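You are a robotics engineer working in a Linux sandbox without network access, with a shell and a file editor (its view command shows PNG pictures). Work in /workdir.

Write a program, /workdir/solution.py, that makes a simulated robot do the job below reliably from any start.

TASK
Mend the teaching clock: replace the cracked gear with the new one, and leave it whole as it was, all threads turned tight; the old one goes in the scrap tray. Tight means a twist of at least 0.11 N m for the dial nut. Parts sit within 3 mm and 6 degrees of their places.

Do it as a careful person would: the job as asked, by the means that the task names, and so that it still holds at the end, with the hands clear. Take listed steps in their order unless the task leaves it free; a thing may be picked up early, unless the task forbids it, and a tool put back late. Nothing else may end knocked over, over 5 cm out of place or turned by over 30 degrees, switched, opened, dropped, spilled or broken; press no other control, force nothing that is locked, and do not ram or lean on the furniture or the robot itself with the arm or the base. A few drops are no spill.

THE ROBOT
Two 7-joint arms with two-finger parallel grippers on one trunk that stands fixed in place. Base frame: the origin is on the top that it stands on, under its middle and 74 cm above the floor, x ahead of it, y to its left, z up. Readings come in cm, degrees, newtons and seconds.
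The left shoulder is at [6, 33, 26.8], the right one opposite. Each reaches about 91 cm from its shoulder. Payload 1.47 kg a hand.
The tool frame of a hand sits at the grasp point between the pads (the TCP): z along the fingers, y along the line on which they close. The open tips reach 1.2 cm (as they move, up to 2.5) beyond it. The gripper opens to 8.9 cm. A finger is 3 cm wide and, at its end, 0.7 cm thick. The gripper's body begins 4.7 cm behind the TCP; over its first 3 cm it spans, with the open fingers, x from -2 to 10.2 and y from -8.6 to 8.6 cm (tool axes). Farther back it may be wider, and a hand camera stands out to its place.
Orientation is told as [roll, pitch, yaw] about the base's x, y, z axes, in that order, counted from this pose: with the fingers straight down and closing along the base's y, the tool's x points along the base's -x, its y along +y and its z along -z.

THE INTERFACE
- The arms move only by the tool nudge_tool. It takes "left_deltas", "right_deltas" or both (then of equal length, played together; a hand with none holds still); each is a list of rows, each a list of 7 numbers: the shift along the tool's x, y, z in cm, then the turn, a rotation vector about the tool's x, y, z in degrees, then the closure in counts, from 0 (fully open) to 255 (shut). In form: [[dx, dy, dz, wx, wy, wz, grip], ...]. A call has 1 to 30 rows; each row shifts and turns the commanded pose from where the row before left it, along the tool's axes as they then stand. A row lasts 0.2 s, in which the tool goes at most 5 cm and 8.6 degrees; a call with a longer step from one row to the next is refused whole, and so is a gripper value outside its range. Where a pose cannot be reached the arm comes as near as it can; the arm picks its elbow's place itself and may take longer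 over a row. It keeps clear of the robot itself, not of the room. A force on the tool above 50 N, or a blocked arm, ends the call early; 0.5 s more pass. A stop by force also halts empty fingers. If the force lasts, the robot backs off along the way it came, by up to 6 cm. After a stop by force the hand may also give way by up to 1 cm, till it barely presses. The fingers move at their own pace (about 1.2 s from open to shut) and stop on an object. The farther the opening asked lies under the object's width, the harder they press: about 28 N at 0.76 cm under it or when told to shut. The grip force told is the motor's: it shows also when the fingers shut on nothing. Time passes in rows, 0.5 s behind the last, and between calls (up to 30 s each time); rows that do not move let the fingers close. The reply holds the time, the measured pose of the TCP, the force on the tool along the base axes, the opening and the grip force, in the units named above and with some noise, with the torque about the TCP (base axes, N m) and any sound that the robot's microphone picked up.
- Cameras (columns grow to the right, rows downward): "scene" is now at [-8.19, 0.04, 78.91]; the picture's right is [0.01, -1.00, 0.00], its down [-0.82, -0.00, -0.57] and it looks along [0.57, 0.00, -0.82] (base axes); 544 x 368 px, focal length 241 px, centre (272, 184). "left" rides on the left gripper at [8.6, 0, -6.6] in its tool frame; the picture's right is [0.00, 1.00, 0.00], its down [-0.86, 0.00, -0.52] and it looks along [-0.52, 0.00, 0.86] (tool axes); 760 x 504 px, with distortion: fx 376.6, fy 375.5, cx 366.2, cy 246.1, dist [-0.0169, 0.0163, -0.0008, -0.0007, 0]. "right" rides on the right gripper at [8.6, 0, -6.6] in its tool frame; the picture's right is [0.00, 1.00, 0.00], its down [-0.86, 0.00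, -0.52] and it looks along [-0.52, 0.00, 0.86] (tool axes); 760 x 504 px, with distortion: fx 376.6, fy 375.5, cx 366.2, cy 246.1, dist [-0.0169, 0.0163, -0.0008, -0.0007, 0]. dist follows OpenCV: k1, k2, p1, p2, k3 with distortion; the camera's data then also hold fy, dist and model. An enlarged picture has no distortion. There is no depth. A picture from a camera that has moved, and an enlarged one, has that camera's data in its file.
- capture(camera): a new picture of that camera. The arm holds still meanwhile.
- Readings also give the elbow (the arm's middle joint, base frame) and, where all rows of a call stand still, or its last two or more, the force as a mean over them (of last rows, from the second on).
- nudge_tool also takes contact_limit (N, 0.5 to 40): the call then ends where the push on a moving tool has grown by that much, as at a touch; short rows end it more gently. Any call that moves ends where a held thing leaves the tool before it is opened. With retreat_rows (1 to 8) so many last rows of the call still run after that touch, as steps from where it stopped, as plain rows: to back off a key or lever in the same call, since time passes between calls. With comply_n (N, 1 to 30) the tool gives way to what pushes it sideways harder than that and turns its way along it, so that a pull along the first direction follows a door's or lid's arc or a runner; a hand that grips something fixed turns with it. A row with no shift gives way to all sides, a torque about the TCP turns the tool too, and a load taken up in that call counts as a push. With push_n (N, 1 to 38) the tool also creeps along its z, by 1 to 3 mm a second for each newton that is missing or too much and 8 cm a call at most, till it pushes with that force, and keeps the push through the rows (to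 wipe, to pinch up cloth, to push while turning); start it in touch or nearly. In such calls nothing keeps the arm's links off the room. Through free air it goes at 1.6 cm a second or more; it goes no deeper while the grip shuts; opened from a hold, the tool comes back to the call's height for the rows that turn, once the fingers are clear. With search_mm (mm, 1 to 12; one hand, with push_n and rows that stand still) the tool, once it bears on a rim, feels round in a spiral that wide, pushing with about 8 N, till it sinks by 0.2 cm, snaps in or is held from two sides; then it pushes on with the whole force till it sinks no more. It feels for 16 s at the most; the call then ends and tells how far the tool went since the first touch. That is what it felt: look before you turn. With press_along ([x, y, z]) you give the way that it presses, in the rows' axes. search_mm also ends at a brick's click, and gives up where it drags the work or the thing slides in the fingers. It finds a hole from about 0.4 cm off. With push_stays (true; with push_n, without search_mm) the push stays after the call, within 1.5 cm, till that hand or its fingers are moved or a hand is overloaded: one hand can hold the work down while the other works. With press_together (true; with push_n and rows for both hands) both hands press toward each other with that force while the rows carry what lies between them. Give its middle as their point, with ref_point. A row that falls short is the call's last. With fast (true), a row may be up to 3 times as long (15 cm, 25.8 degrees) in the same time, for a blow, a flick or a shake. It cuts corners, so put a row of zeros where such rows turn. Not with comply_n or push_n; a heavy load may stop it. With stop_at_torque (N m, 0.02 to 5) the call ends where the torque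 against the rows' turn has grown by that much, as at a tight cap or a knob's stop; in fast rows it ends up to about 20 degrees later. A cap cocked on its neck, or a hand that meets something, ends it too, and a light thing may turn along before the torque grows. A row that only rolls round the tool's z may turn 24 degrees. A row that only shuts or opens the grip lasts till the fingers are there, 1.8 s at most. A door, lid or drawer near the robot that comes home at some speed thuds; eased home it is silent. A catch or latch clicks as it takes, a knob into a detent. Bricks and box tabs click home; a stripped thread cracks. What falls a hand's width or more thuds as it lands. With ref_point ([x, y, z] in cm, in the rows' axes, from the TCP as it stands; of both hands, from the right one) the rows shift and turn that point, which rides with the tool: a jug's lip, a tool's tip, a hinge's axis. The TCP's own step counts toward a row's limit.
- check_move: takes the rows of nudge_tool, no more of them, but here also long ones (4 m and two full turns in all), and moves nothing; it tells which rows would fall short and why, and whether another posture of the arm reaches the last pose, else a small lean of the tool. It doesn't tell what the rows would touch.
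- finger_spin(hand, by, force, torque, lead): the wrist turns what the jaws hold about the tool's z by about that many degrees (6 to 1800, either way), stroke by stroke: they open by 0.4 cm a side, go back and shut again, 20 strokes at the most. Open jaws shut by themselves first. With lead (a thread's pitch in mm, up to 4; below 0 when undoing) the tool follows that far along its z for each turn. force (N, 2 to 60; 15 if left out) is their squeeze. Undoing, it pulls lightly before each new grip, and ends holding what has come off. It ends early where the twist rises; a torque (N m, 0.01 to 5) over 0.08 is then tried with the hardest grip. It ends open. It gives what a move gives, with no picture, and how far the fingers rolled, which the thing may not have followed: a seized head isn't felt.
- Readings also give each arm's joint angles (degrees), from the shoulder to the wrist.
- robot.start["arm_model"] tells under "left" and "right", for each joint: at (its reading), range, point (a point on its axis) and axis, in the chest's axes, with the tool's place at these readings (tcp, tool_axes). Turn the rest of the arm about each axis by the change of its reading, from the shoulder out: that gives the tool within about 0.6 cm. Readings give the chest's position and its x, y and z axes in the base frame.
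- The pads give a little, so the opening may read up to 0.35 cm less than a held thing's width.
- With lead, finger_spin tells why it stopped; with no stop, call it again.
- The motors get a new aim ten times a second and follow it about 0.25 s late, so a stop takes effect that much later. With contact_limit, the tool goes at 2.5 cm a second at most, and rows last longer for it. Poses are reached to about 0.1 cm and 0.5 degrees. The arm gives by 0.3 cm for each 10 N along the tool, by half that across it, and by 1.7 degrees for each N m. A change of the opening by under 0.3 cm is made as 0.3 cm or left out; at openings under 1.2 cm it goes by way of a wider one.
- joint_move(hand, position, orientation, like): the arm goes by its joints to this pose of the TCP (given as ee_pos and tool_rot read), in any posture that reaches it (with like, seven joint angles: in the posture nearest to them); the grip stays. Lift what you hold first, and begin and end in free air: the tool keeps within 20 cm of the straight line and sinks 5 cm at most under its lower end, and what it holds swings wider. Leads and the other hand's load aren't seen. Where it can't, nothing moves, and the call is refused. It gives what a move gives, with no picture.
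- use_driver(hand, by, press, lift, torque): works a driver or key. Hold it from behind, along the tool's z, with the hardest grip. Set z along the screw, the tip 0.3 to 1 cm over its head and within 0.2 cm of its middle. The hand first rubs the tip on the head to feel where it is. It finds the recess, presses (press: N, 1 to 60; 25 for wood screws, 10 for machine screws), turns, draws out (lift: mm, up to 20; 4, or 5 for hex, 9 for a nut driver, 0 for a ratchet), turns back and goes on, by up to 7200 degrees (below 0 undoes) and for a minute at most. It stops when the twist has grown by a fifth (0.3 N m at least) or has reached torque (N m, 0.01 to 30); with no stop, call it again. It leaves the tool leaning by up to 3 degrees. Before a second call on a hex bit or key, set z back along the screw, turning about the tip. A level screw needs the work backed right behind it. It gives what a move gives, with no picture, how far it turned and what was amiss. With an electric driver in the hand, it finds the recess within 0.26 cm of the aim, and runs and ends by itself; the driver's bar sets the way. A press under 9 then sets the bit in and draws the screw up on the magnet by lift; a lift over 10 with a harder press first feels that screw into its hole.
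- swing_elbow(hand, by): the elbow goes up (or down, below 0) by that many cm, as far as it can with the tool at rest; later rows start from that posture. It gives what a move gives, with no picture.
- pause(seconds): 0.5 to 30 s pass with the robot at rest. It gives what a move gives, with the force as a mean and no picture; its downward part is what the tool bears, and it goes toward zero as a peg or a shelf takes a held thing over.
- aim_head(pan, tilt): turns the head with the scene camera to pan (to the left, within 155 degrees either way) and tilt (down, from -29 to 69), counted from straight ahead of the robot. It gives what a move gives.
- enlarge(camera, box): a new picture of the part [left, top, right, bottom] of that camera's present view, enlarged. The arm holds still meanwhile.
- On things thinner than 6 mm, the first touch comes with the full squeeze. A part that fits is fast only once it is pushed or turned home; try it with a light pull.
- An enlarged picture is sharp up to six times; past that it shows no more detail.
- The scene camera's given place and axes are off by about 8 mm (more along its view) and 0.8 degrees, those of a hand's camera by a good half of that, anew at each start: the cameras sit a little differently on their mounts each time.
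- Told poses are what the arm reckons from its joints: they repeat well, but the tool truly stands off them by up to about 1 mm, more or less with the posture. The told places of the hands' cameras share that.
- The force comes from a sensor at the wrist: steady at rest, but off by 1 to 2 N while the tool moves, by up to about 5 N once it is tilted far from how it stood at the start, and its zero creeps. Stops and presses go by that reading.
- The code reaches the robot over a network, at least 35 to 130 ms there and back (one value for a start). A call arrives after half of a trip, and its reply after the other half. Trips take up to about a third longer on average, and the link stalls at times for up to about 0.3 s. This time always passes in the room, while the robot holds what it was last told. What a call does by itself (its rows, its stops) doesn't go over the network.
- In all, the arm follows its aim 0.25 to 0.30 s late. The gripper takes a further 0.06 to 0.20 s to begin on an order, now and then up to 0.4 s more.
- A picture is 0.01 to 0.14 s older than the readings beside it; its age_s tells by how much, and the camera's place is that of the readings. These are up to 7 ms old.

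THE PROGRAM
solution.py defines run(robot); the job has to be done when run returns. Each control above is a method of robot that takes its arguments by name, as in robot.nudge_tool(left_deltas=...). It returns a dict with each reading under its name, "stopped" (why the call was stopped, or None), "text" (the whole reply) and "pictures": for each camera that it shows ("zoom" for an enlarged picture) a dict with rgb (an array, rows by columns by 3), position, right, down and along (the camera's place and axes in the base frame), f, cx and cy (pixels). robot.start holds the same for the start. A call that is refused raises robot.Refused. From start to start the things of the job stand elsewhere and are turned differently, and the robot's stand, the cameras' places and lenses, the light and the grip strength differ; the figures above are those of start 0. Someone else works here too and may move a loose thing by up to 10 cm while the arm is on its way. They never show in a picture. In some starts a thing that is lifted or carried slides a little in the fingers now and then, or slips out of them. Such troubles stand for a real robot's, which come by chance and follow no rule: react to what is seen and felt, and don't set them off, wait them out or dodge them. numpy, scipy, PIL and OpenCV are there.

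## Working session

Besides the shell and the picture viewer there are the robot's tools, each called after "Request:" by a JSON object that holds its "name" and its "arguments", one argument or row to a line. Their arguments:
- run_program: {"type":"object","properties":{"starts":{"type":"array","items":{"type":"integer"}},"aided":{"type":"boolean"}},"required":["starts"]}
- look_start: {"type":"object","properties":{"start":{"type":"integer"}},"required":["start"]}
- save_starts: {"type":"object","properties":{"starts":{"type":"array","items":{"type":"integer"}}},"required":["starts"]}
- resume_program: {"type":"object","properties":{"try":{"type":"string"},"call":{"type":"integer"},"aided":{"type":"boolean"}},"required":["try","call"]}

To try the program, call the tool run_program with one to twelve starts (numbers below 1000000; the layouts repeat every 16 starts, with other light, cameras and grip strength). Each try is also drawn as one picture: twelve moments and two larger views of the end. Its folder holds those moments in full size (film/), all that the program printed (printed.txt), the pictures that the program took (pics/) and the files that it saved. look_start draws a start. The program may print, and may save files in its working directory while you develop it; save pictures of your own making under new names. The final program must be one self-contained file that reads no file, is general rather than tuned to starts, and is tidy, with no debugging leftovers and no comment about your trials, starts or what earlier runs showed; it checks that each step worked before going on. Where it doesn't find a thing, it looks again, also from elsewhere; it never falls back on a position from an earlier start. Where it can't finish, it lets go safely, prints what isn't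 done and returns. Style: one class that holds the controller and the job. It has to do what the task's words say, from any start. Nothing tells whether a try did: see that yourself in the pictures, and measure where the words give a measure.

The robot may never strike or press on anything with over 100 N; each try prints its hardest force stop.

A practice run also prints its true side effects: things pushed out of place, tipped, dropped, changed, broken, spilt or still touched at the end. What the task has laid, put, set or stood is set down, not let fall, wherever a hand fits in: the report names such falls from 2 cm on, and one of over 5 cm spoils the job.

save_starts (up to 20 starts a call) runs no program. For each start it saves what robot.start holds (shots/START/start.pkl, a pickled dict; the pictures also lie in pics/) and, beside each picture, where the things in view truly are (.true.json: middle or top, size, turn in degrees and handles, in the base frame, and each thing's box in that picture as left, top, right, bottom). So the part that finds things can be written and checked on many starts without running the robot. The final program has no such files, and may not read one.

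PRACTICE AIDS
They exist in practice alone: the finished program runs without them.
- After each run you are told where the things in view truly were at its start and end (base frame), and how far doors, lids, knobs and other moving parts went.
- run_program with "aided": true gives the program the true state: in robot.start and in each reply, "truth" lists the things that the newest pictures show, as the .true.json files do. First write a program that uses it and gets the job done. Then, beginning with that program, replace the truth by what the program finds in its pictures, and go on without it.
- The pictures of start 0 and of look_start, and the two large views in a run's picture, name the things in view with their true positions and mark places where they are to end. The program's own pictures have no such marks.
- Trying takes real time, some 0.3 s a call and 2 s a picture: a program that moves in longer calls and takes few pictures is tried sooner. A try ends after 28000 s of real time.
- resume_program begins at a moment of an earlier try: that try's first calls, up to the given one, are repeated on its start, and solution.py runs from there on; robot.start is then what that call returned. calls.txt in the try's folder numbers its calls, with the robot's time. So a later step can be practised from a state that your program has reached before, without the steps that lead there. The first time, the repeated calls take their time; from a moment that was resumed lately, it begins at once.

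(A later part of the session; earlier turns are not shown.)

View /workdir/pics/a.png

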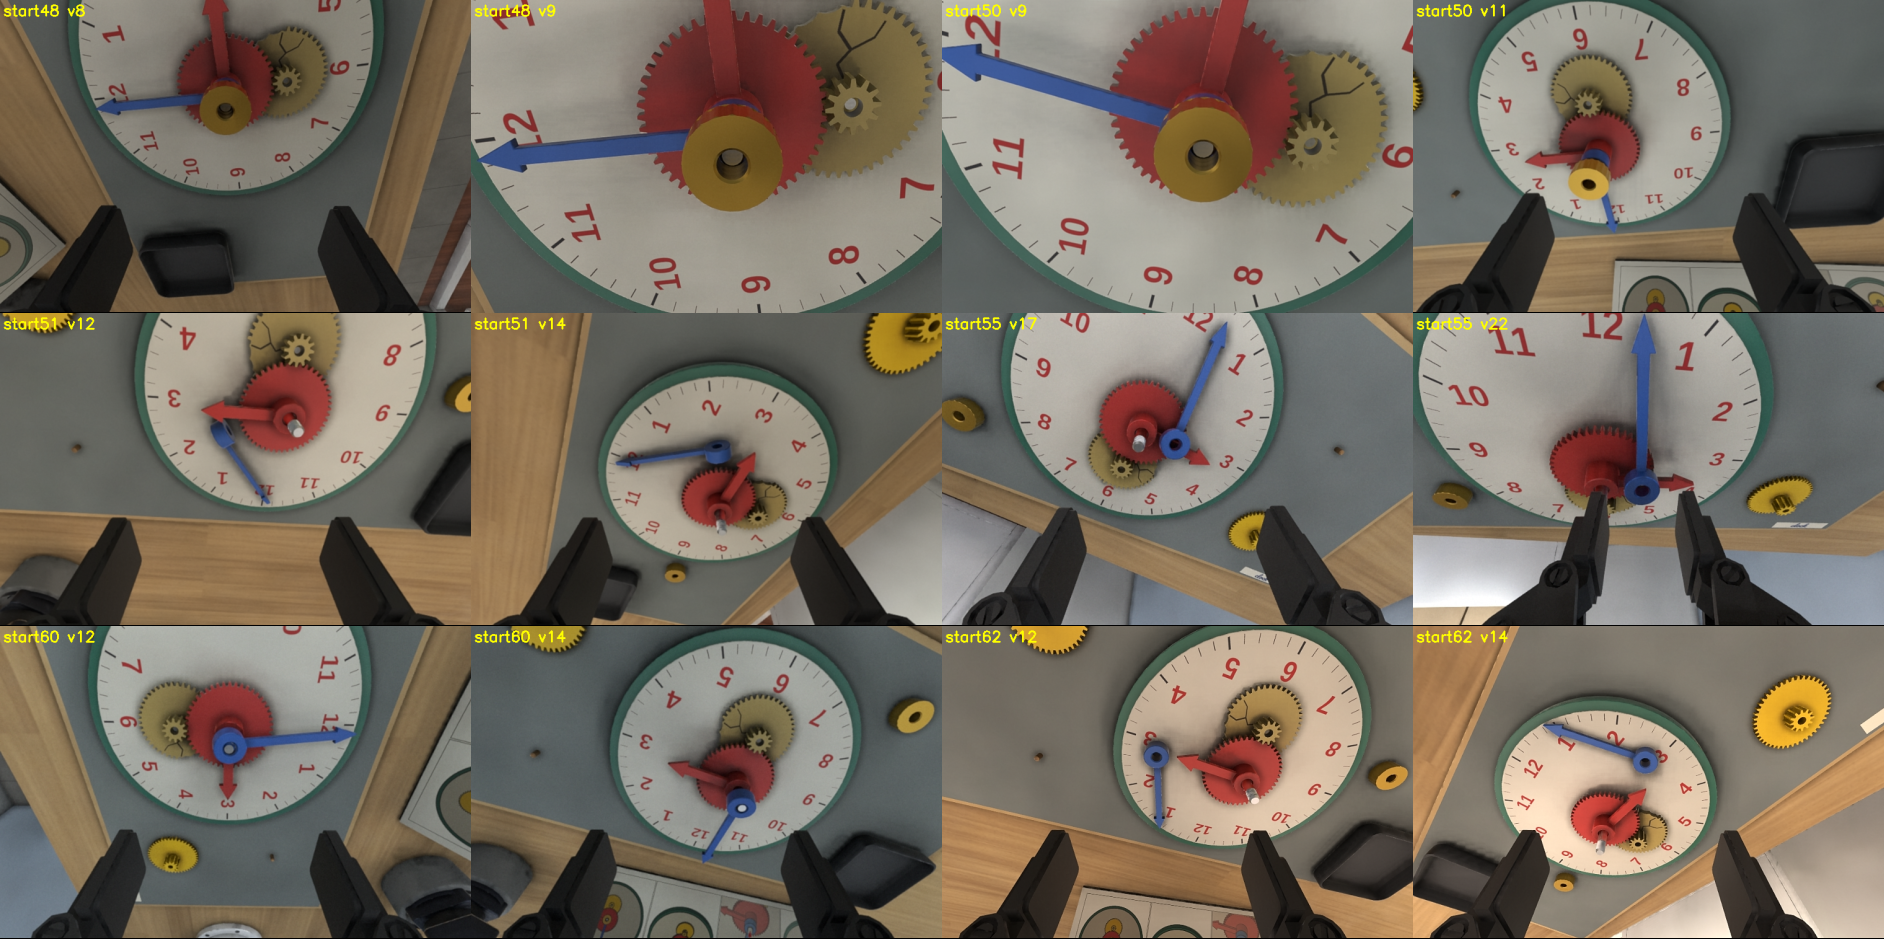

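```bash
cd /workdir; ls; wc -l src/*; cat build.sh; ls tries 2>/dev/null | tail -20
```

```text
__pycache__
build.sh
dev
pics
runs
shots
solution.py
src
src_v1
start0
   66 src/a_head.py
   20 src/a_head2.py
  351 src/b_vision.py
  118 src/c_find.py
  848 src/d_motion.py
   62 src/z_dev.py
 1465 total
#!/bin/bash
cd /workdir/src
cat a_head.py a_head2.py b_vision.py c_find.py d_motion.py > /workdir/dev/final.py
if [ "$1" = final ]; then cp /workdir/dev/final.py /workdir/solution.py; else cat /workdir/dev/final.py z_dev.py $1 > /workdir/solution.py; fi
python -m py_compile /workdir/solution.py && wc -l /workdir/dev/final.py
```

```bash
cd /workdir; cat src/a_head.py src/a_head2.py src/b_vision.py
```

```text
"""Mends the teaching clock: swaps the cracked gear for the new one and rebuilds the dial.

Lengths are in cm, angles in degrees. A pose is a pair (position, rotation matrix) in the base
frame. The clock's frame has x toward the 3 and y toward the 12. A part's frame lies in the middle
of its underside, with z along its bore and x along its pointer.
"""
from contextlib import contextmanager
from functools import cache
from types import SimpleNamespace

import cv2
import numpy as np
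from scipy.optimize import least_squares
from scipy.spatial.transform import Rotation

NUT, MINUTE, HOUR, OLD_GEAR, NEW_GEAR = "dial nut", "minute hand", "hour hand", "cracked gear", "new gear"

# hue, saturation, shade: its colour.  discs: (radius, bottom, top).
# pointer: (half width, neck, barb, tip, bottom, top).
# grips: (width, height of the finger tips on it) from its top and from its underside.
# handle: (x, z) of the other hand's finger tips when that takes it by its flat end.
# seat, turn: its place on the clock.  pin: height of the top of the pin that it slides over.
GEAR = dict(discs=[(3.24, 0.05, 0.45), (0.95, 0, 2.1)], pointer=None, grips=[(1.6, 0.8), (6.4, 1.05)],
            handle=(1.8, 0.25), seat=(0, -4.2, 2.8), turn=0, pin=4.4)
PARTS = {
    NUT: SimpleNamespace(hue=(25, 56), saturation=0.45, shade=(0.55, 1), discs=[(1.37, 0, 1.17)], pointer=None,
                         grips=[(2.7, 0.25)], seat=(0, 0, 7.2), turn=0, pin=8.3),
    MINUTE: SimpleNamespace(hue=(205, 250), saturation=0.33, shade=(0.4, 1), discs=[(1.08, 0, 1.07)],
                            pointer=(0.3, 7.58, 0.61, 9.18, 0.12, 0.44), grips=[(2.2, 0.25), (2.2, 0.8)],
                            handle=(6.2, 0.28), seat=(0, 0, 5.98), turn=90, pin=8.3),
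    HOUR: SimpleNamespace(hue=(338, 374), saturation=0.33, shade=(0.4, 1), discs=[(3.44, 0.03, 0.47), (1.1, 0, 2.1)],
                          pointer=(0.45, 4.6, 0.82, 6.21, 1.27, 1.57), grips=[(2.2, 0.75), (6.8, 1.05)],
                          handle=(3.9, 1.42), seat=(0, 0, 3.82), turn=0, pin=8.3),
    OLD_GEAR: SimpleNamespace(hue=(40, 64), saturation=0.27, shade=(0.3, 0.58), **GEAR),
    NEW_GEAR: SimpleNamespace(hue=(38, 62), saturation=0.42, shade=(0.58, 1), **GEAR),
}

BOARD_Z, FACE_Z, TRAY_Z = 0.8, 2.8, 1.2      # heights of the board, the dial's face, the tray's floor
BOARD_HALF = np.array([30.5, 15.0])
FACE_RADIUS, DIAL_RADIUS, TRAY_HALF = 10.79, 11.6, 5.5
PITCH = 0.125                                # of the nut's thread
TIGHT, TIGHTEN_TO = 0.11, 0.19               # N m

LYING = [0.6, 0.6, 0.04, 2, 2, 6]            # how far a part that lies at rest may be off its known pose
SEATED = [0.04, 0.04, 0.4, 1.5, 1.5, 8]      # and one that sits on its pin

TIP = 2.55                                   # the nearly shut finger tips reach this far beyond the TCP
TRAVEL_Z = 13.2                              # TCP height at which a held part clears the arbor
WRIST_RANGE = 145                            # roll either way from "camera away from the shoulder"
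UP = np.array([0.0, 0.0, 1.0])
FINGERS_DOWN = np.diag([-1.0, 1.0, -1.0])    # the tool's axes at roll, pitch and yaw zero


class Trouble(Exception):
    """A step did not work and the job cannot go on."""


class Slipped(Trouble):
    """The part is no longer held well; it has to be found and taken anew."""


class Blocked(Trouble):
    """The arm met something where it expected free air."""


class ClockMender:
    def __init__(self, robot):
        self.robot = robot
        self.state = robot.start
        self.hand = "right"
        self.grip = {"left": 0, "right": 0}
        self.span = 69.0                     # how far from the shoulder the wrist may go without need
        self.mount = np.zeros(6)             # error of the hand camera's place and axes
        self.white = np.ones(3)              # colour of the dial's face
        self.dial = None                     # x, y and turn of the dial
        self.tray = None
        self.bare = None                     # points of the board, and their distance from anything on it
        self.poses = {}                      # where each part was seen last
        self.stack = [OLD_GEAR, HOUR, MINUTE, NUT]     # what sits on the clock, from below
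        self.misfits = set()                 # parts on the clock that do not sit right
        self.strays = set()                  # parts that got away and lie nobody knows how
        self.held = None
        self.hold = None                     # pose of the held part in the tool's frame
        self.scrapped = False
        self.twist = 0.0

    # ------------------------------------------------------------------ geometry

    @staticmethod
    def turn(vector):
        return Rotation.from_rotvec(vector, degrees=True).as_matrix()

    @staticmethod
    def wrap(angle):
        return (angle + 180) % 360 - 180

    @staticmethod
    def bearing(vector):
        return np.degrees(np.arctan2(vector[1], vector[0]))

    @staticmethod
    def tilt(axis):
        return np.degrees(np.arccos(np.clip(axis[2], -1, 1)))

    @staticmethod
    def unit(vector):
        return vector / (np.linalg.norm(vector, axis=-1, keepdims=True) + 1e-9)

    def on_clock(self, x, y, z):
        """Points given in the clock's frame, in the base frame."""
        points = np.stack(np.broadcast_arrays(x, y, z), -1).astype(float)
        return points @ self.turn(UP * self.dial[2]).T + [*self.dial[:2], 0]

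    def in_clock(self, point):
        return (point - [*self.dial[:2], 0]) @ self.turn(UP * self.dial[2])

    def seat(self, name):
        part = PARTS[name]
        return self.on_clock(*part.seat), self.turn(UP * (self.dial[2] + part.turn))

    # ------------------------------------------------------------------ cameras

    def view_of(self, picture, on_hand):
        axes = Rotation.from_matrix(np.array([picture[k] for k in ("right", "down", "along")]).T).as_matrix()
        view = SimpleNamespace(
            rgb=picture["rgb"].astype(np.float32), origin=np.array(picture["position"]), axes=axes,
            focal=np.array([picture["f"], picture.get("fy", picture["f"])]),
            centre=np.array([picture["cx"], picture["cy"]]), dist=picture.get("dist"), on_hand=on_hand,
            tool=self.tool(), opening=self.reading("opening"))
        view.hidden = self.finger_mask(view) if on_hand else np.zeros(view.rgb.shape[:2], bool)
        return view

    def camera(self, view, mount=None):
        """Place and axes of the camera, with the error of its mount taken out."""
        if not view.on_hand:
            return view.origin, view.axes
        mount = self.mount if mount is None else mount
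        return view.origin + view.axes @ mount[:3], view.axes @ self.turn(mount[3:])

    @staticmethod
    def distort(view, xy):
        if view.dist is None:
            return xy
        k1, k2, p1, p2, k3 = view.dist
        x, y = xy[..., 0], xy[..., 1]
        r2 = x * x + y * y
        gain = 1 + r2 * (k1 + r2 * (k2 + r2 * k3))
        return np.stack([x * gain + 2 * p1 * x * y + p2 * (r2 + 2 * x * x),
                         y * gain + p1 * (r2 + 2 * y * y) + 2 * p2 * x * y], -1)

    def project(self, view, points):
        origin, axes = self.camera(view)
        local = (points - origin) @ axes
        xy = np.clip(local[..., :2] / np.maximum(local[..., 2:], 1e-3), -2, 2)
        return self.distort(view, xy) * view.focal + view.centre

    def rays(self, view, pixels, mount=None):
        origin, axes = self.camera(view, mount)
        xy = (pixels - view.centre) / view.focal
        xy = 2 * xy - self.distort(view, xy)
        return origin, np.concatenate([xy, np.ones_like(xy[..., :1])], -1) @ axes.T

    def on_plane(self, view, pixels, z, mount=None):
        origin, rays = self.rays(view, pixels, mount)
        return origin + rays * (z - origin[2]) / np.minimum(rays[..., 2:], -1e-3)

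    def sample(self, view, points):
        """Colours at a grid of points, and which of the points the view shows."""
        pixels = self.project(view, points).astype(np.float32)
        shown = cv2.remap((~view.hidden).astype(np.uint8), pixels, None, cv2.INTER_NEAREST)
        return cv2.remap(view.rgb, pixels, None, cv2.INTER_LINEAR), shown > 0

    @staticmethod
    def finger_tip(opening):
        return np.interp(opening, [3.3, 5.4, 8.9], [TIP, 2.28, 1.28])

    def finger_mask(self, view):
        position, axes = view.tool
        inner = view.opening / 2 - 0.05
        tip = self.finger_tip(view.opening)
        # Pad, its carrier and the linkage, each as cross sections (half width in x, y from, y to, z).
        pieces = [[(1.5, inner, inner + 0.85, tip), (1.55, inner, inner + 1.1, tip - 4.2)],
                  [(1.0, inner + 0.5, inner + 1.45, tip - 1.75), (1.3, inner + 0.5, inner + 1.9, tip - 4.2)],
                  [(1.4, inner + 0.3, inner + 2.3, tip - 4.1), (2.0, inner * 0.4, 6.5, -4.7)]]
        mask = np.zeros(view.rgb.shape[:2], np.uint8)
        for side in (-1, 1):
            for piece in pieces:
                corners = np.array([(x, side * y, z) for half, *ys, z in piece for x in (-half, half) for y in ys])
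                pixels = self.project(view, position + corners @ axes.T)
                cv2.fillConvexPoly(mask, cv2.convexHull(pixels.round().astype(np.int32)), 1)
        return mask > 0

    def hsv(self, view):
        if not hasattr(view, "hsv"):
            gain = (self.white.mean() / self.white).astype(np.float32)
            smooth = cv2.GaussianBlur(view.rgb, (0, 0), 0.7) * gain + 4
            view.hsv = cv2.cvtColor(smooth / 255, cv2.COLOR_RGB2HSV)
        return view.hsv

    # ------------------------------------------------------------------ seeing the dial

    @staticmethod
    def ring(dial, radius, angle, z):
        angle = np.radians(angle + dial[2])
        return np.stack(np.broadcast_arrays(dial[0] + radius * np.cos(angle), dial[1] + radius * np.sin(angle), z), -1)

    @staticmethod
    def greenness(colours):
        return (colours[..., 1] - colours[..., 0]) / (colours.sum(-1) + 30)

    def spot_dial(self, view):
        """Rough middle of the green ring, or None."""
        x, y = np.meshgrid(np.arange(0, 110, 0.4), np.arange(-80, 80, 0.4))
        colours, shown = self.sample(view, np.stack([x, y, np.full_like(x, FACE_Z)], -1))
        green = np.clip(self.greenness(colours), -0.05, 0.12) * shown
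        radius = np.hypot(*np.mgrid[-30:31, -30:31]) * 0.4
        rim, face = abs(radius - 11.3) < 0.5, abs(radius - 9.8) < 0.5
        score = cv2.filter2D(green, -1, rim / rim.sum() - face / face.sum(), borderType=cv2.BORDER_CONSTANT)
        best = np.unravel_index(score.argmax(), score.shape)
        return np.array([x[best], y[best], 0.0]) if score[best] > 0.025 else None

    def rim_pixels(self, view, dial, z, span):
        """Pixels at which the white face meets the green ring."""
        radii, angles = np.linspace(-span, span, 41) + FACE_RADIUS, np.arange(3, 360, 6.0)
        colours, shown = self.sample(view, self.ring(dial, radii, angles[:, None], z))
        points = []
        for angle, red, green, seen in zip(angles, colours[..., 0], self.greenness(colours), shown):
            drop = np.where(green[6:] - green[:-6] > 0.03, red[:-6] - red[6:], 0)
            first = max(drop.argmax() - 3, 0)
            edge = red[first:first + 13]
            if drop.max() > 15 and edge[0] > 1.6 * edge[-1] and seen[first:first + 13].all():
                half = (edge[0] + edge[-1]) / 2
                i = np.argmax(edge < half)
                at = first + i - (half - edge[i]) / (edge[i - 1] - edge[i])
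                points.append(self.ring(dial, radii[0] + at * span / 20, angle, z))
        return self.project(view, np.reshape(points, (-1, 3)))

    def tick_pixels(self, view, dial, z):
        """Pixels of the minute marks that are in plain sight, and their angles on the dial."""
        angles, across = np.arange(0, 360, 6.0), np.linspace(-2.4, 2.4, 33)
        strips = [self.sample(view, self.ring(dial, r, angles[:, None] + across, z)) for r in (10.0, 10.1, 10.2)]
        colours = np.mean([strip[0] for strip in strips], 0)
        light = colours.mean(-1)
        paper = np.linspace(light[:, :4].mean(1), light[:, -4:].mean(1), len(across)).T + 1
        ink = 1 - light / paper
        weight = np.clip(ink - 0.4 * ink.max(1, keepdims=True), 0, None)
        offset = weight @ across / (weight.sum(1) + 1e-9)
        plain = (strips[1][1].all(1) & (ink.max(1) > 0.08) & (ink.min(1) > -0.15) & (paper.min(1) > 50)
                 & (abs(paper[:, 0] / paper[:, -1] - 1) < 0.1)
                 & ((np.ptp(colours, axis=-1) / (colours.max(-1) + 1)).max(1) < 0.35))
        return self.project(view, self.ring(dial, 10.1, angles + offset, z)[plain]), angles[plain]

    def numerals_turn(self, view, dial, z):
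        """By how much the red numerals stand turned against the given dial."""
        drawing = np.zeros((600, 600), np.float32)
        for hour in range(1, 13):
            (width, height), _ = cv2.getTextSize(str(hour), cv2.FONT_HERSHEY_SIMPLEX, 1.4, 4)
            x, y = 300 + 212 * np.sin(hour * np.pi / 6), 300 - 212 * np.cos(hour * np.pi / 6)
            cv2.putText(drawing, str(hour), (int(x - width / 2) + 2, int(y + height / 2) - 1),
                        cv2.FONT_HERSHEY_SIMPLEX, 1.4, 1.0, 4)
        radii, angles = np.linspace(7.3, 9.6, 20)[:, None], np.arange(0, 360, 0.5)
        spots = (300 + self.ring((0, 0, 0), radii, angles, 0)[..., :2] * [25, -25]).astype(np.float32)
        wanted = cv2.remap(cv2.GaussianBlur(drawing, (0, 0), 2.5), spots, None, cv2.INTER_LINEAR)
        colours, shown = self.sample(view, self.ring(dial, radii, angles, z))
        red = -self.greenness(colours)
        red = np.clip(red - np.median(red[shown]), 0, 0.15) * shown
        wanted -= cv2.blur(wanted, (15, 9))
        match = np.fft.irfft(np.fft.rfft(red) * np.fft.rfft(wanted).conj()).sum(0)
        return angles[match.argmax()]

    def dial_errors(self, view, marks, dial, z, mount=None):
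        rim, ticks, angles = marks
        radial = np.linalg.norm(self.on_plane(view, rim, z - 0.03, mount)[:, :2] - dial[:2], axis=1) - FACE_RADIUS
        spots, angles = self.on_plane(view, ticks, z, mount)[:, :2] - dial[:2], np.radians(angles + dial[2])
        return np.r_[radial, spots[:, 1] * np.cos(angles) - spots[:, 0] * np.sin(angles)]

    def measure_dial(self, view, dial, known_turn=True):
        """The dial's (x, y, turn) and height as this view shows them, and the marks used; or None."""
        state = np.r_[dial, FACE_Z]
        for span in (1.6, 0.7, 0.45):
            marks = self.rim_pixels(view, state, state[3], span), np.zeros((0, 2)), np.zeros(0)
            if len(marks[0]) < 15:
                return None
            if span < 0.5:
                if not known_turn:
                    state[2] = self.wrap(state[2] + self.numerals_turn(view, state, state[3]))
                marks = marks[0], *self.tick_pixels(view, state, state[3])
            start = state
            result = least_squares(lambda s: np.r_[self.dial_errors(view, marks, s, s[3]), 0.01 * (s - start)],
                                   start, loss="soft_l1", f_scale=0.03)
            state = result.x
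        return (state[:3], state[3], marks) if np.median(abs(result.fun)) < 0.1 else None

    def calibrate(self, views):
        """Fits the hand camera's mount and the dial's pose to views from several sides."""
        seen = []
        for view in views:
            rough = self.spot_dial(view)
            found = self.measure_dial(view, rough, known_turn=False) if rough is not None else None
            if found:
                seen.append((view, *found))
        agreeing = max(([other for other in seen if abs(self.wrap(other[1][2] - one[1][2])) < 4] for one in seen),
                       key=len, default=[])
        if len(agreeing) < 3:
            return False
        # Unknowns: the mount, the dial, and a small shift for each view, since the arm's readings are a little off.
        spread = np.r_[0.5, 0.5, 0.7, 0.5, 0.5, 0.5, 99, 99, 99, np.full(3 * len(agreeing), 0.04)]
        start = np.r_[np.zeros(6), agreeing[0][1], np.zeros(3 * len(agreeing))]

        def errors(s):
            gaps = [self.dial_errors(view, marks, s[6:9] + [*shift[:2], 0], FACE_Z + shift[2], s[:6])
                    for (view, _, _, marks), shift in zip(agreeing, s[9:].reshape(-1, 3))]
            return np.r_[0.5 * np.arcsinh(np.concatenate(gaps) / 0.025), (s - start) / spread]

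        result = least_squares(errors, start)
        if np.median(abs(result.fun)) > 0.6:
            return False
        self.mount, self.dial = result.x[:6], result.x[6:9]
        colours, shown = self.sample(agreeing[0][0], self.ring(self.dial, np.array([[9.6]]), np.arange(360), FACE_Z))
        self.white = np.median(colours[shown], 0)
        for view in views:
            view.hidden = self.finger_mask(view)
        return True

    # ------------------------------------------------------------------ seeing the parts

    def colour_mask(self, view, name):
        part, hsv = PARTS[name], self.hsv(view)
        low, high = part.hue
        mask = ((hsv[..., 0] - low) % 360 < high - low) & (hsv[..., 1] > part.saturation)
        if name == NUT and self.held != NUT and NUT not in self.stack:      # its wall mirrors the grey board
            mask |= (abs(hsv[..., 0] - 46) < 7) & (hsv[..., 1] > 0.27) & (hsv[..., 2] < 0.5 * self.white.mean() / 255)
        return mask & ~view.hidden

    @staticmethod
    @cache
    def solids(name):
        """The corners of the convex pieces that make up a part."""
        part, angles = PARTS[name], np.linspace(0, 2 * np.pi, 40, endpoint=False)
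        prisms = [(1.002 * radius * np.c_[np.cos(angles), np.sin(angles)], *ends) for radius, *ends in part.discs]
        if part.pointer:
            half, neck, barb, tip, *ends = part.pointer
            prisms.append(([(0, -half), (0, half), (neck + 0.5, -half), (neck + 0.5, half)], *ends))
            prisms.append(([(neck, -barb), (neck, barb), (tip, 0)], *ends))
        return [np.array([(x, y, z) for x, y in outline for z in ends]) for outline, *ends in prisms]

    def outline_gap(self, name, pose, origin, rays):
        """How far each ray passes outside the part (below zero: through it)."""
        ahead = self.unit(pose[0] - origin)
        right = self.unit(np.cross(ahead, np.eye(3)[abs(ahead).argmin()]))
        plane = np.c_[right, np.cross(ahead, right)]
        spots, gaps = rays @ plane / np.maximum(rays @ ahead, 1e-3)[:, None], []
        for corners in self.solids(name):
            corners = pose[0] + corners @ pose[1].T - origin
            depth = np.maximum(corners @ ahead, 1e-3)
            flat = corners @ plane / depth[:, None]
            hull = flat[cv2.convexHull(flat.astype(np.float32), returnPoints=False)[:, 0]]
            normals = self.unit((np.roll(hull, -1, 0) - hull)[:, ::-1] * [1e3, -1e3])
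            gaps.append((spots @ normals.T - (hull * normals).sum(1)).max(1) * depth.mean())
        return np.min(gaps, 0)

    @staticmethod
    def sharpen(view, mask, edge):
        """Moves edge pixels to where the colour is halfway between inside and outside."""
        soft = cv2.GaussianBlur(mask.astype(np.float32), (0, 0), 2)
        columns, rows = edge.astype(int).T
        normal = np.c_[cv2.Sobel(soft, -1, 1, 0)[rows, columns], cv2.Sobel(soft, -1, 0, 1)[rows, columns]]
        normal /= np.linalg.norm(normal, axis=1, keepdims=True) + 1e-9
        for _ in range(2):
            line = edge[:, None] + normal[:, None] * np.linspace(-2.5, 2.5, 11)[:, None]
            colours = cv2.remap(view.rgb, line.astype(np.float32), None, cv2.INTER_LINEAR, borderMode=cv2.BORDER_REPLICATE)
            change = colours[:, -1] - colours[:, 0]
            share = np.einsum("nkc,nc->nk", colours - colours[:, :1], change) / ((change ** 2).sum(1)[:, None] + 1e-6)
            edge = edge + normal * 5.5 * (0.5 - np.clip(share, 0, 1).mean(1, keepdims=True))
        return edge

    def silhouette(self, view, name, position):
        """Rays along the edge of the part's colour, and a grid of rays with what they meet."""
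        radius = PARTS[name].discs[0][0]
        scale = view.focal[0] / np.linalg.norm(position - view.origin)
        mask = self.colour_mask(view, name).astype(np.uint8)
        if radius > 3:
            teeth = 2 * int(np.ceil(0.3 * scale)) + 1
            mask = cv2.morphologyEx(mask, cv2.MORPH_CLOSE, cv2.getStructuringElement(cv2.MORPH_ELLIPSE, (teeth, teeth)))
        margin = 2 * int(np.ceil(0.06 * scale)) + 3
        unsure = cv2.dilate(view.hidden.astype(np.uint8), np.ones((margin, margin))) > 0
        rows, columns = np.nonzero((mask[:, 1:] != mask[:, :-1]) & ~unsure[:, 1:])
        edge = np.c_[columns + 0.5, rows]
        rows, columns = np.nonzero((mask[1:] != mask[:-1]) & ~unsure[1:])
        edge = np.r_[edge, np.c_[columns, rows + 0.5]][:30000]
        if radius < 3 and len(edge):
            edge = self.sharpen(view, mask, edge)
        step = max(1, int(0.12 * scale))
        rows, columns = np.mgrid[:mask.shape[0]:step, :mask.shape[1]:step].reshape(2, -1)
        pixels = np.c_[columns, rows]
        near = np.linalg.norm(pixels - self.project(view, position), axis=1) < 14 * scale
        keep = near & ~unsure[rows, columns]
        hsv = self.hsv(view)[rows[keep], columns[keep]]
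        own = mask[rows[keep], columns[keep]] > 0
        origin, edge = self.rays(view, edge)
        return SimpleNamespace(origin=origin, edge=edge, grid=self.rays(view, pixels[keep])[1], own=own,
                               other=~own & (hsv[:, 1] > 0.4) & (hsv[:, 2] > 0.15), cell=(step / scale) ** 2)

    def fit(self, name, shapes, pose, spread, frame=np.eye(3), covered=False):
        """Lays the part's outline on its silhouettes; gives the pose and a match from 0 to 1.

        spread: how far the pose may be off (three shifts, three turns, along the axes of frame).
        covered: other parts may lie over it.
        """
        def posed(s):
            return pose[0] + frame @ s[:3], self.turn(frame @ s[3:]) @ pose[1]

        spread, state = np.array(spread, float), np.zeros(6)
        for band, soft in ((0.9, 0.25), (0.45, 0.08), (0.2, 0.03)):
            edges = []
            for shape in shapes:
                near = shape.edge[abs(self.outline_gap(name, posed(state), shape.origin, shape.edge)) < band]
                edges.append((shape.origin, near[::len(near) // 250 + 1]))
            count = sum(len(rays) for _, rays in edges)
            if count < 25:
                return pose, 0.0

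            def errors(s):
                at = posed(s * spread)
                gap = np.concatenate([self.outline_gap(name, at, *edge) for edge in edges]) / soft
                return np.r_[np.sign(gap) * np.sqrt(np.log1p(gap ** 2) * 60 * len(shapes) / count), s]

            state = least_squares(errors, state / spread, max_nfev=12, ftol=1e-3).x * spread
        both = either = area = 0
        for shape in shapes:
            gap = self.outline_gap(name, posed(state), shape.origin, shape.grid)
            inside = (gap < 0) & ~(shape.other & covered)
            both += (inside & shape.own).sum()
            either += (inside | shape.own & (gap < 0.5)).sum()
            area += inside.sum() * shape.cell / len(shapes)
        return posed(state), both / either if area > 0.6 * PARTS[name].discs[0][0] ** 2 else 0.0
```

```bash
cd /workdir; cat src/c_find.py
```

```text
    def blobs(self, view, name):
        """Patches of the part's colour and size: the pixels of their thickest and their farthest point."""
        part, mask = PARTS[name], self.colour_mask(view, name).astype(np.uint8)
        mask = cv2.morphologyEx(mask, cv2.MORPH_OPEN, np.ones((3, 3)))
        count, labels, stats, _ = cv2.connectedComponentsWithStats(mask)
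        found = []
        for label in np.nonzero(stats[:, cv2.CC_STAT_AREA] > 40)[0]:
            if label == 0:
                continue
            patch = (labels == label).astype(np.uint8)
            shade = np.median(self.hsv(view)[patch > 0, 1])
            outline = max(cv2.findContours(patch, cv2.RETR_EXTERNAL, cv2.CHAIN_APPROX_NONE)[0], key=len)
            depth = cv2.distanceTransform(cv2.fillPoly(patch, [outline], 1), cv2.DIST_L2, 5)
            middle = np.argwhere(depth > 0.92 * depth.max()).mean(0)[::-1]
            spot = self.on_plane(view, middle, FACE_Z - 1)
            size = depth.max() * np.linalg.norm(spot - view.origin) / view.focal[0] / part.discs[0][0]
            x, y, _ = self.in_clock(spot)
            if 0.4 < size < 1.7 and part.shade[0] < shade < part.shade[1] and abs(x) < 48 and -28 < y < 21:
                far = outline[np.linalg.norm(outline[:, 0] - middle, axis=1).argmax(), 0]
                found.append(SimpleNamespace(middle=middle, far=far.astype(float), spot=spot, misfit=abs(np.log(size))))
        return sorted(found, key=lambda blob: blob.misfit)

    def look_for(self, name, view, pose, spread, covered=False):
        """Fits a part that ought to lie near the given pose."""
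        shapes = [self.silhouette(view, name, pose[0])]
        best = pose, 0.0
        for turn in (0, -7, 7, -16, 16) if PARTS[name].pointer else (0,):
            result = self.fit(name, shapes, (pose[0], self.turn(UP * turn) @ pose[1]), spread, covered=covered)
            best = max(best, result, key=lambda found: found[1])
            if best[1] > 0.87:
                break
        return best

    def crossing(self, views, pixels):
        """The point nearest to the rays through one pixel of each view."""
        left, right = np.zeros((3, 3)), np.zeros(3)
        for view, pixel in zip(views, pixels):
            origin, ray = self.rays(view, pixel)
            across = np.eye(3) - np.outer(ray, ray) / (ray @ ray)
            left, right = left + across, right + across @ origin
        return np.linalg.lstsq(left, right, rcond=None)[0]

    def any_pose(self, name, sightings):
        """Pose of a part that lies in whatever way, from (view, enlarged view, blob) seen from several sides."""
        part, (views, close_views, blobs) = PARTS[name], zip(*sightings)
        middle = self.crossing(views, [blob.middle for blob in blobs])
        shapes = [self.silhouette(view, name, middle) for view in close_views]
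        if part.pointer:
            tips = [self.crossing(views, [blob.far for blob in blobs])]
            tips += [self.on_plane(view, blob.far, middle[2]) for view, blob in zip(views, blobs)]
            lines = []
            for line in self.unit(tips - middle):
                if all(line @ other < 0.97 for other in lines):
                    lines.append(line)
        else:
            lines = [self.turn(UP * angle)[:, 0] for angle in (0, 60, 120)]
        results = []
        for number, line in enumerate(lines):
            level = self.turn(UP * self.bearing(line)) @ self.turn([0, -np.degrees(np.arcsin(line[2])), 0])
            for roll in (0, 180, 35, -35, 145, -145, 90, -90):
                if number == 0 or part.pointer or roll % 180:
                    axes = level @ self.turn([roll, 0, 0])
                    start = middle - axes[:, 2] * part.discs[0][2] / 2, axes
                    results.append(self.fit(name, shapes, start, [1, 1, 1, 25, 25, 25], covered=True))

        def merit(result):
            (position, axes), match = result
            gaps = np.concatenate([abs(self.outline_gap(name, result[0], shape.origin, shape.edge)) for shape in shapes])
            lowest = (position + np.concatenate(self.solids(name)) @ axes.T)[:, 2].min()
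            level = abs(axes[2, 2]) > 0.99
            return match + np.exp(-gaps / 0.06).mean() - 0.3 * max(self.floor(position) - 0.2 - lowest, 0) + 0.1 * level

        (position, axes), match = max(results, key=merit)
        if name == NUT and axes[2, 2] < 0:
            position, axes = position + axes[:, 2] * part.discs[0][2], axes @ self.turn([180, 0, 0])
        ground = min((0, BOARD_Z, TRAY_Z, FACE_Z), key=lambda height: abs(position[2] - 0.1 - height))
        if axes[2, 2] > 0.99 and abs(position[2] - 0.1 - ground) < 0.2:
            position, axes = np.r_[position[:2], ground], self.turn(UP * self.bearing(axes[:, 0]))
        return (position, axes), match

    def floor(self, point):
        """Height of the table, the board or the dial under a point."""
        local = abs(self.in_clock(point)[:2])
        return FACE_Z if np.hypot(*local) < DIAL_RADIUS - 3.5 else BOARD_Z * (local < BOARD_HALF - 3).all()

    @staticmethod
    def board_grid(step, half):
        return np.meshgrid(*[np.arange(-reach, reach + step / 2, step) for reach in half])

    def find_tray(self, views):
        """Middle of the black tray, or None."""
        x, y = self.board_grid(0.25, BOARD_HALF + 12)
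        points, votes, count = self.on_clock(x, y, 1.9), np.zeros(x.shape), np.zeros(x.shape)
        for view in views:
            colours, shown = self.sample(view, points)
            votes += np.where((colours / self.white).max(-1) < 0.33, 1, -1) * shown
            count += shown
        dark = votes / np.maximum(count, 1)
        size = abs(np.mgrid[-30:31, -30:31]).max(0) * 0.25
        inside, around = (size < TRAY_HALF) & (size > 3.3), size > TRAY_HALF + 0.3
        score = cv2.filter2D(dark, -1, inside / inside.sum() - around / around.sum(), borderType=cv2.BORDER_CONSTANT)
        score[(abs(x) > BOARD_HALF[0] + 6) | (abs(y) > BOARD_HALF[1] + 5)] = 0
        best = np.unravel_index(score.argmax(), score.shape)
        return self.on_clock(x[best], y[best], TRAY_Z) if score[best] > 0.7 else None

    def map_board(self, views):
        """Notes how much bare board there is around each of its points."""
        x, y = self.board_grid(0.2, BOARD_HALF)
        points, votes = self.on_clock(x, y, BOARD_Z), np.zeros(x.shape)
        for view in views:
            colours, shown = self.sample(view, points)
            colours = colours / self.white
            tint = (colours[..., 0] - colours[..., 2]) / (colours.max(-1) + 0.02)
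            bare = (tint > -0.35) & (tint < 0.06) & (colours.max(-1) > 0.3) & (colours.max(-1) < 0.8)
            votes += np.where(bare, 1, -0.9) * shown
        bare = np.pad((votes > 0) & (np.hypot(x, y) > DIAL_RADIUS), 1).astype(np.uint8)
        self.bare = points, 0.2 * cv2.distanceTransform(bare, cv2.DIST_L2, 5)[1:-1, 1:-1]
```

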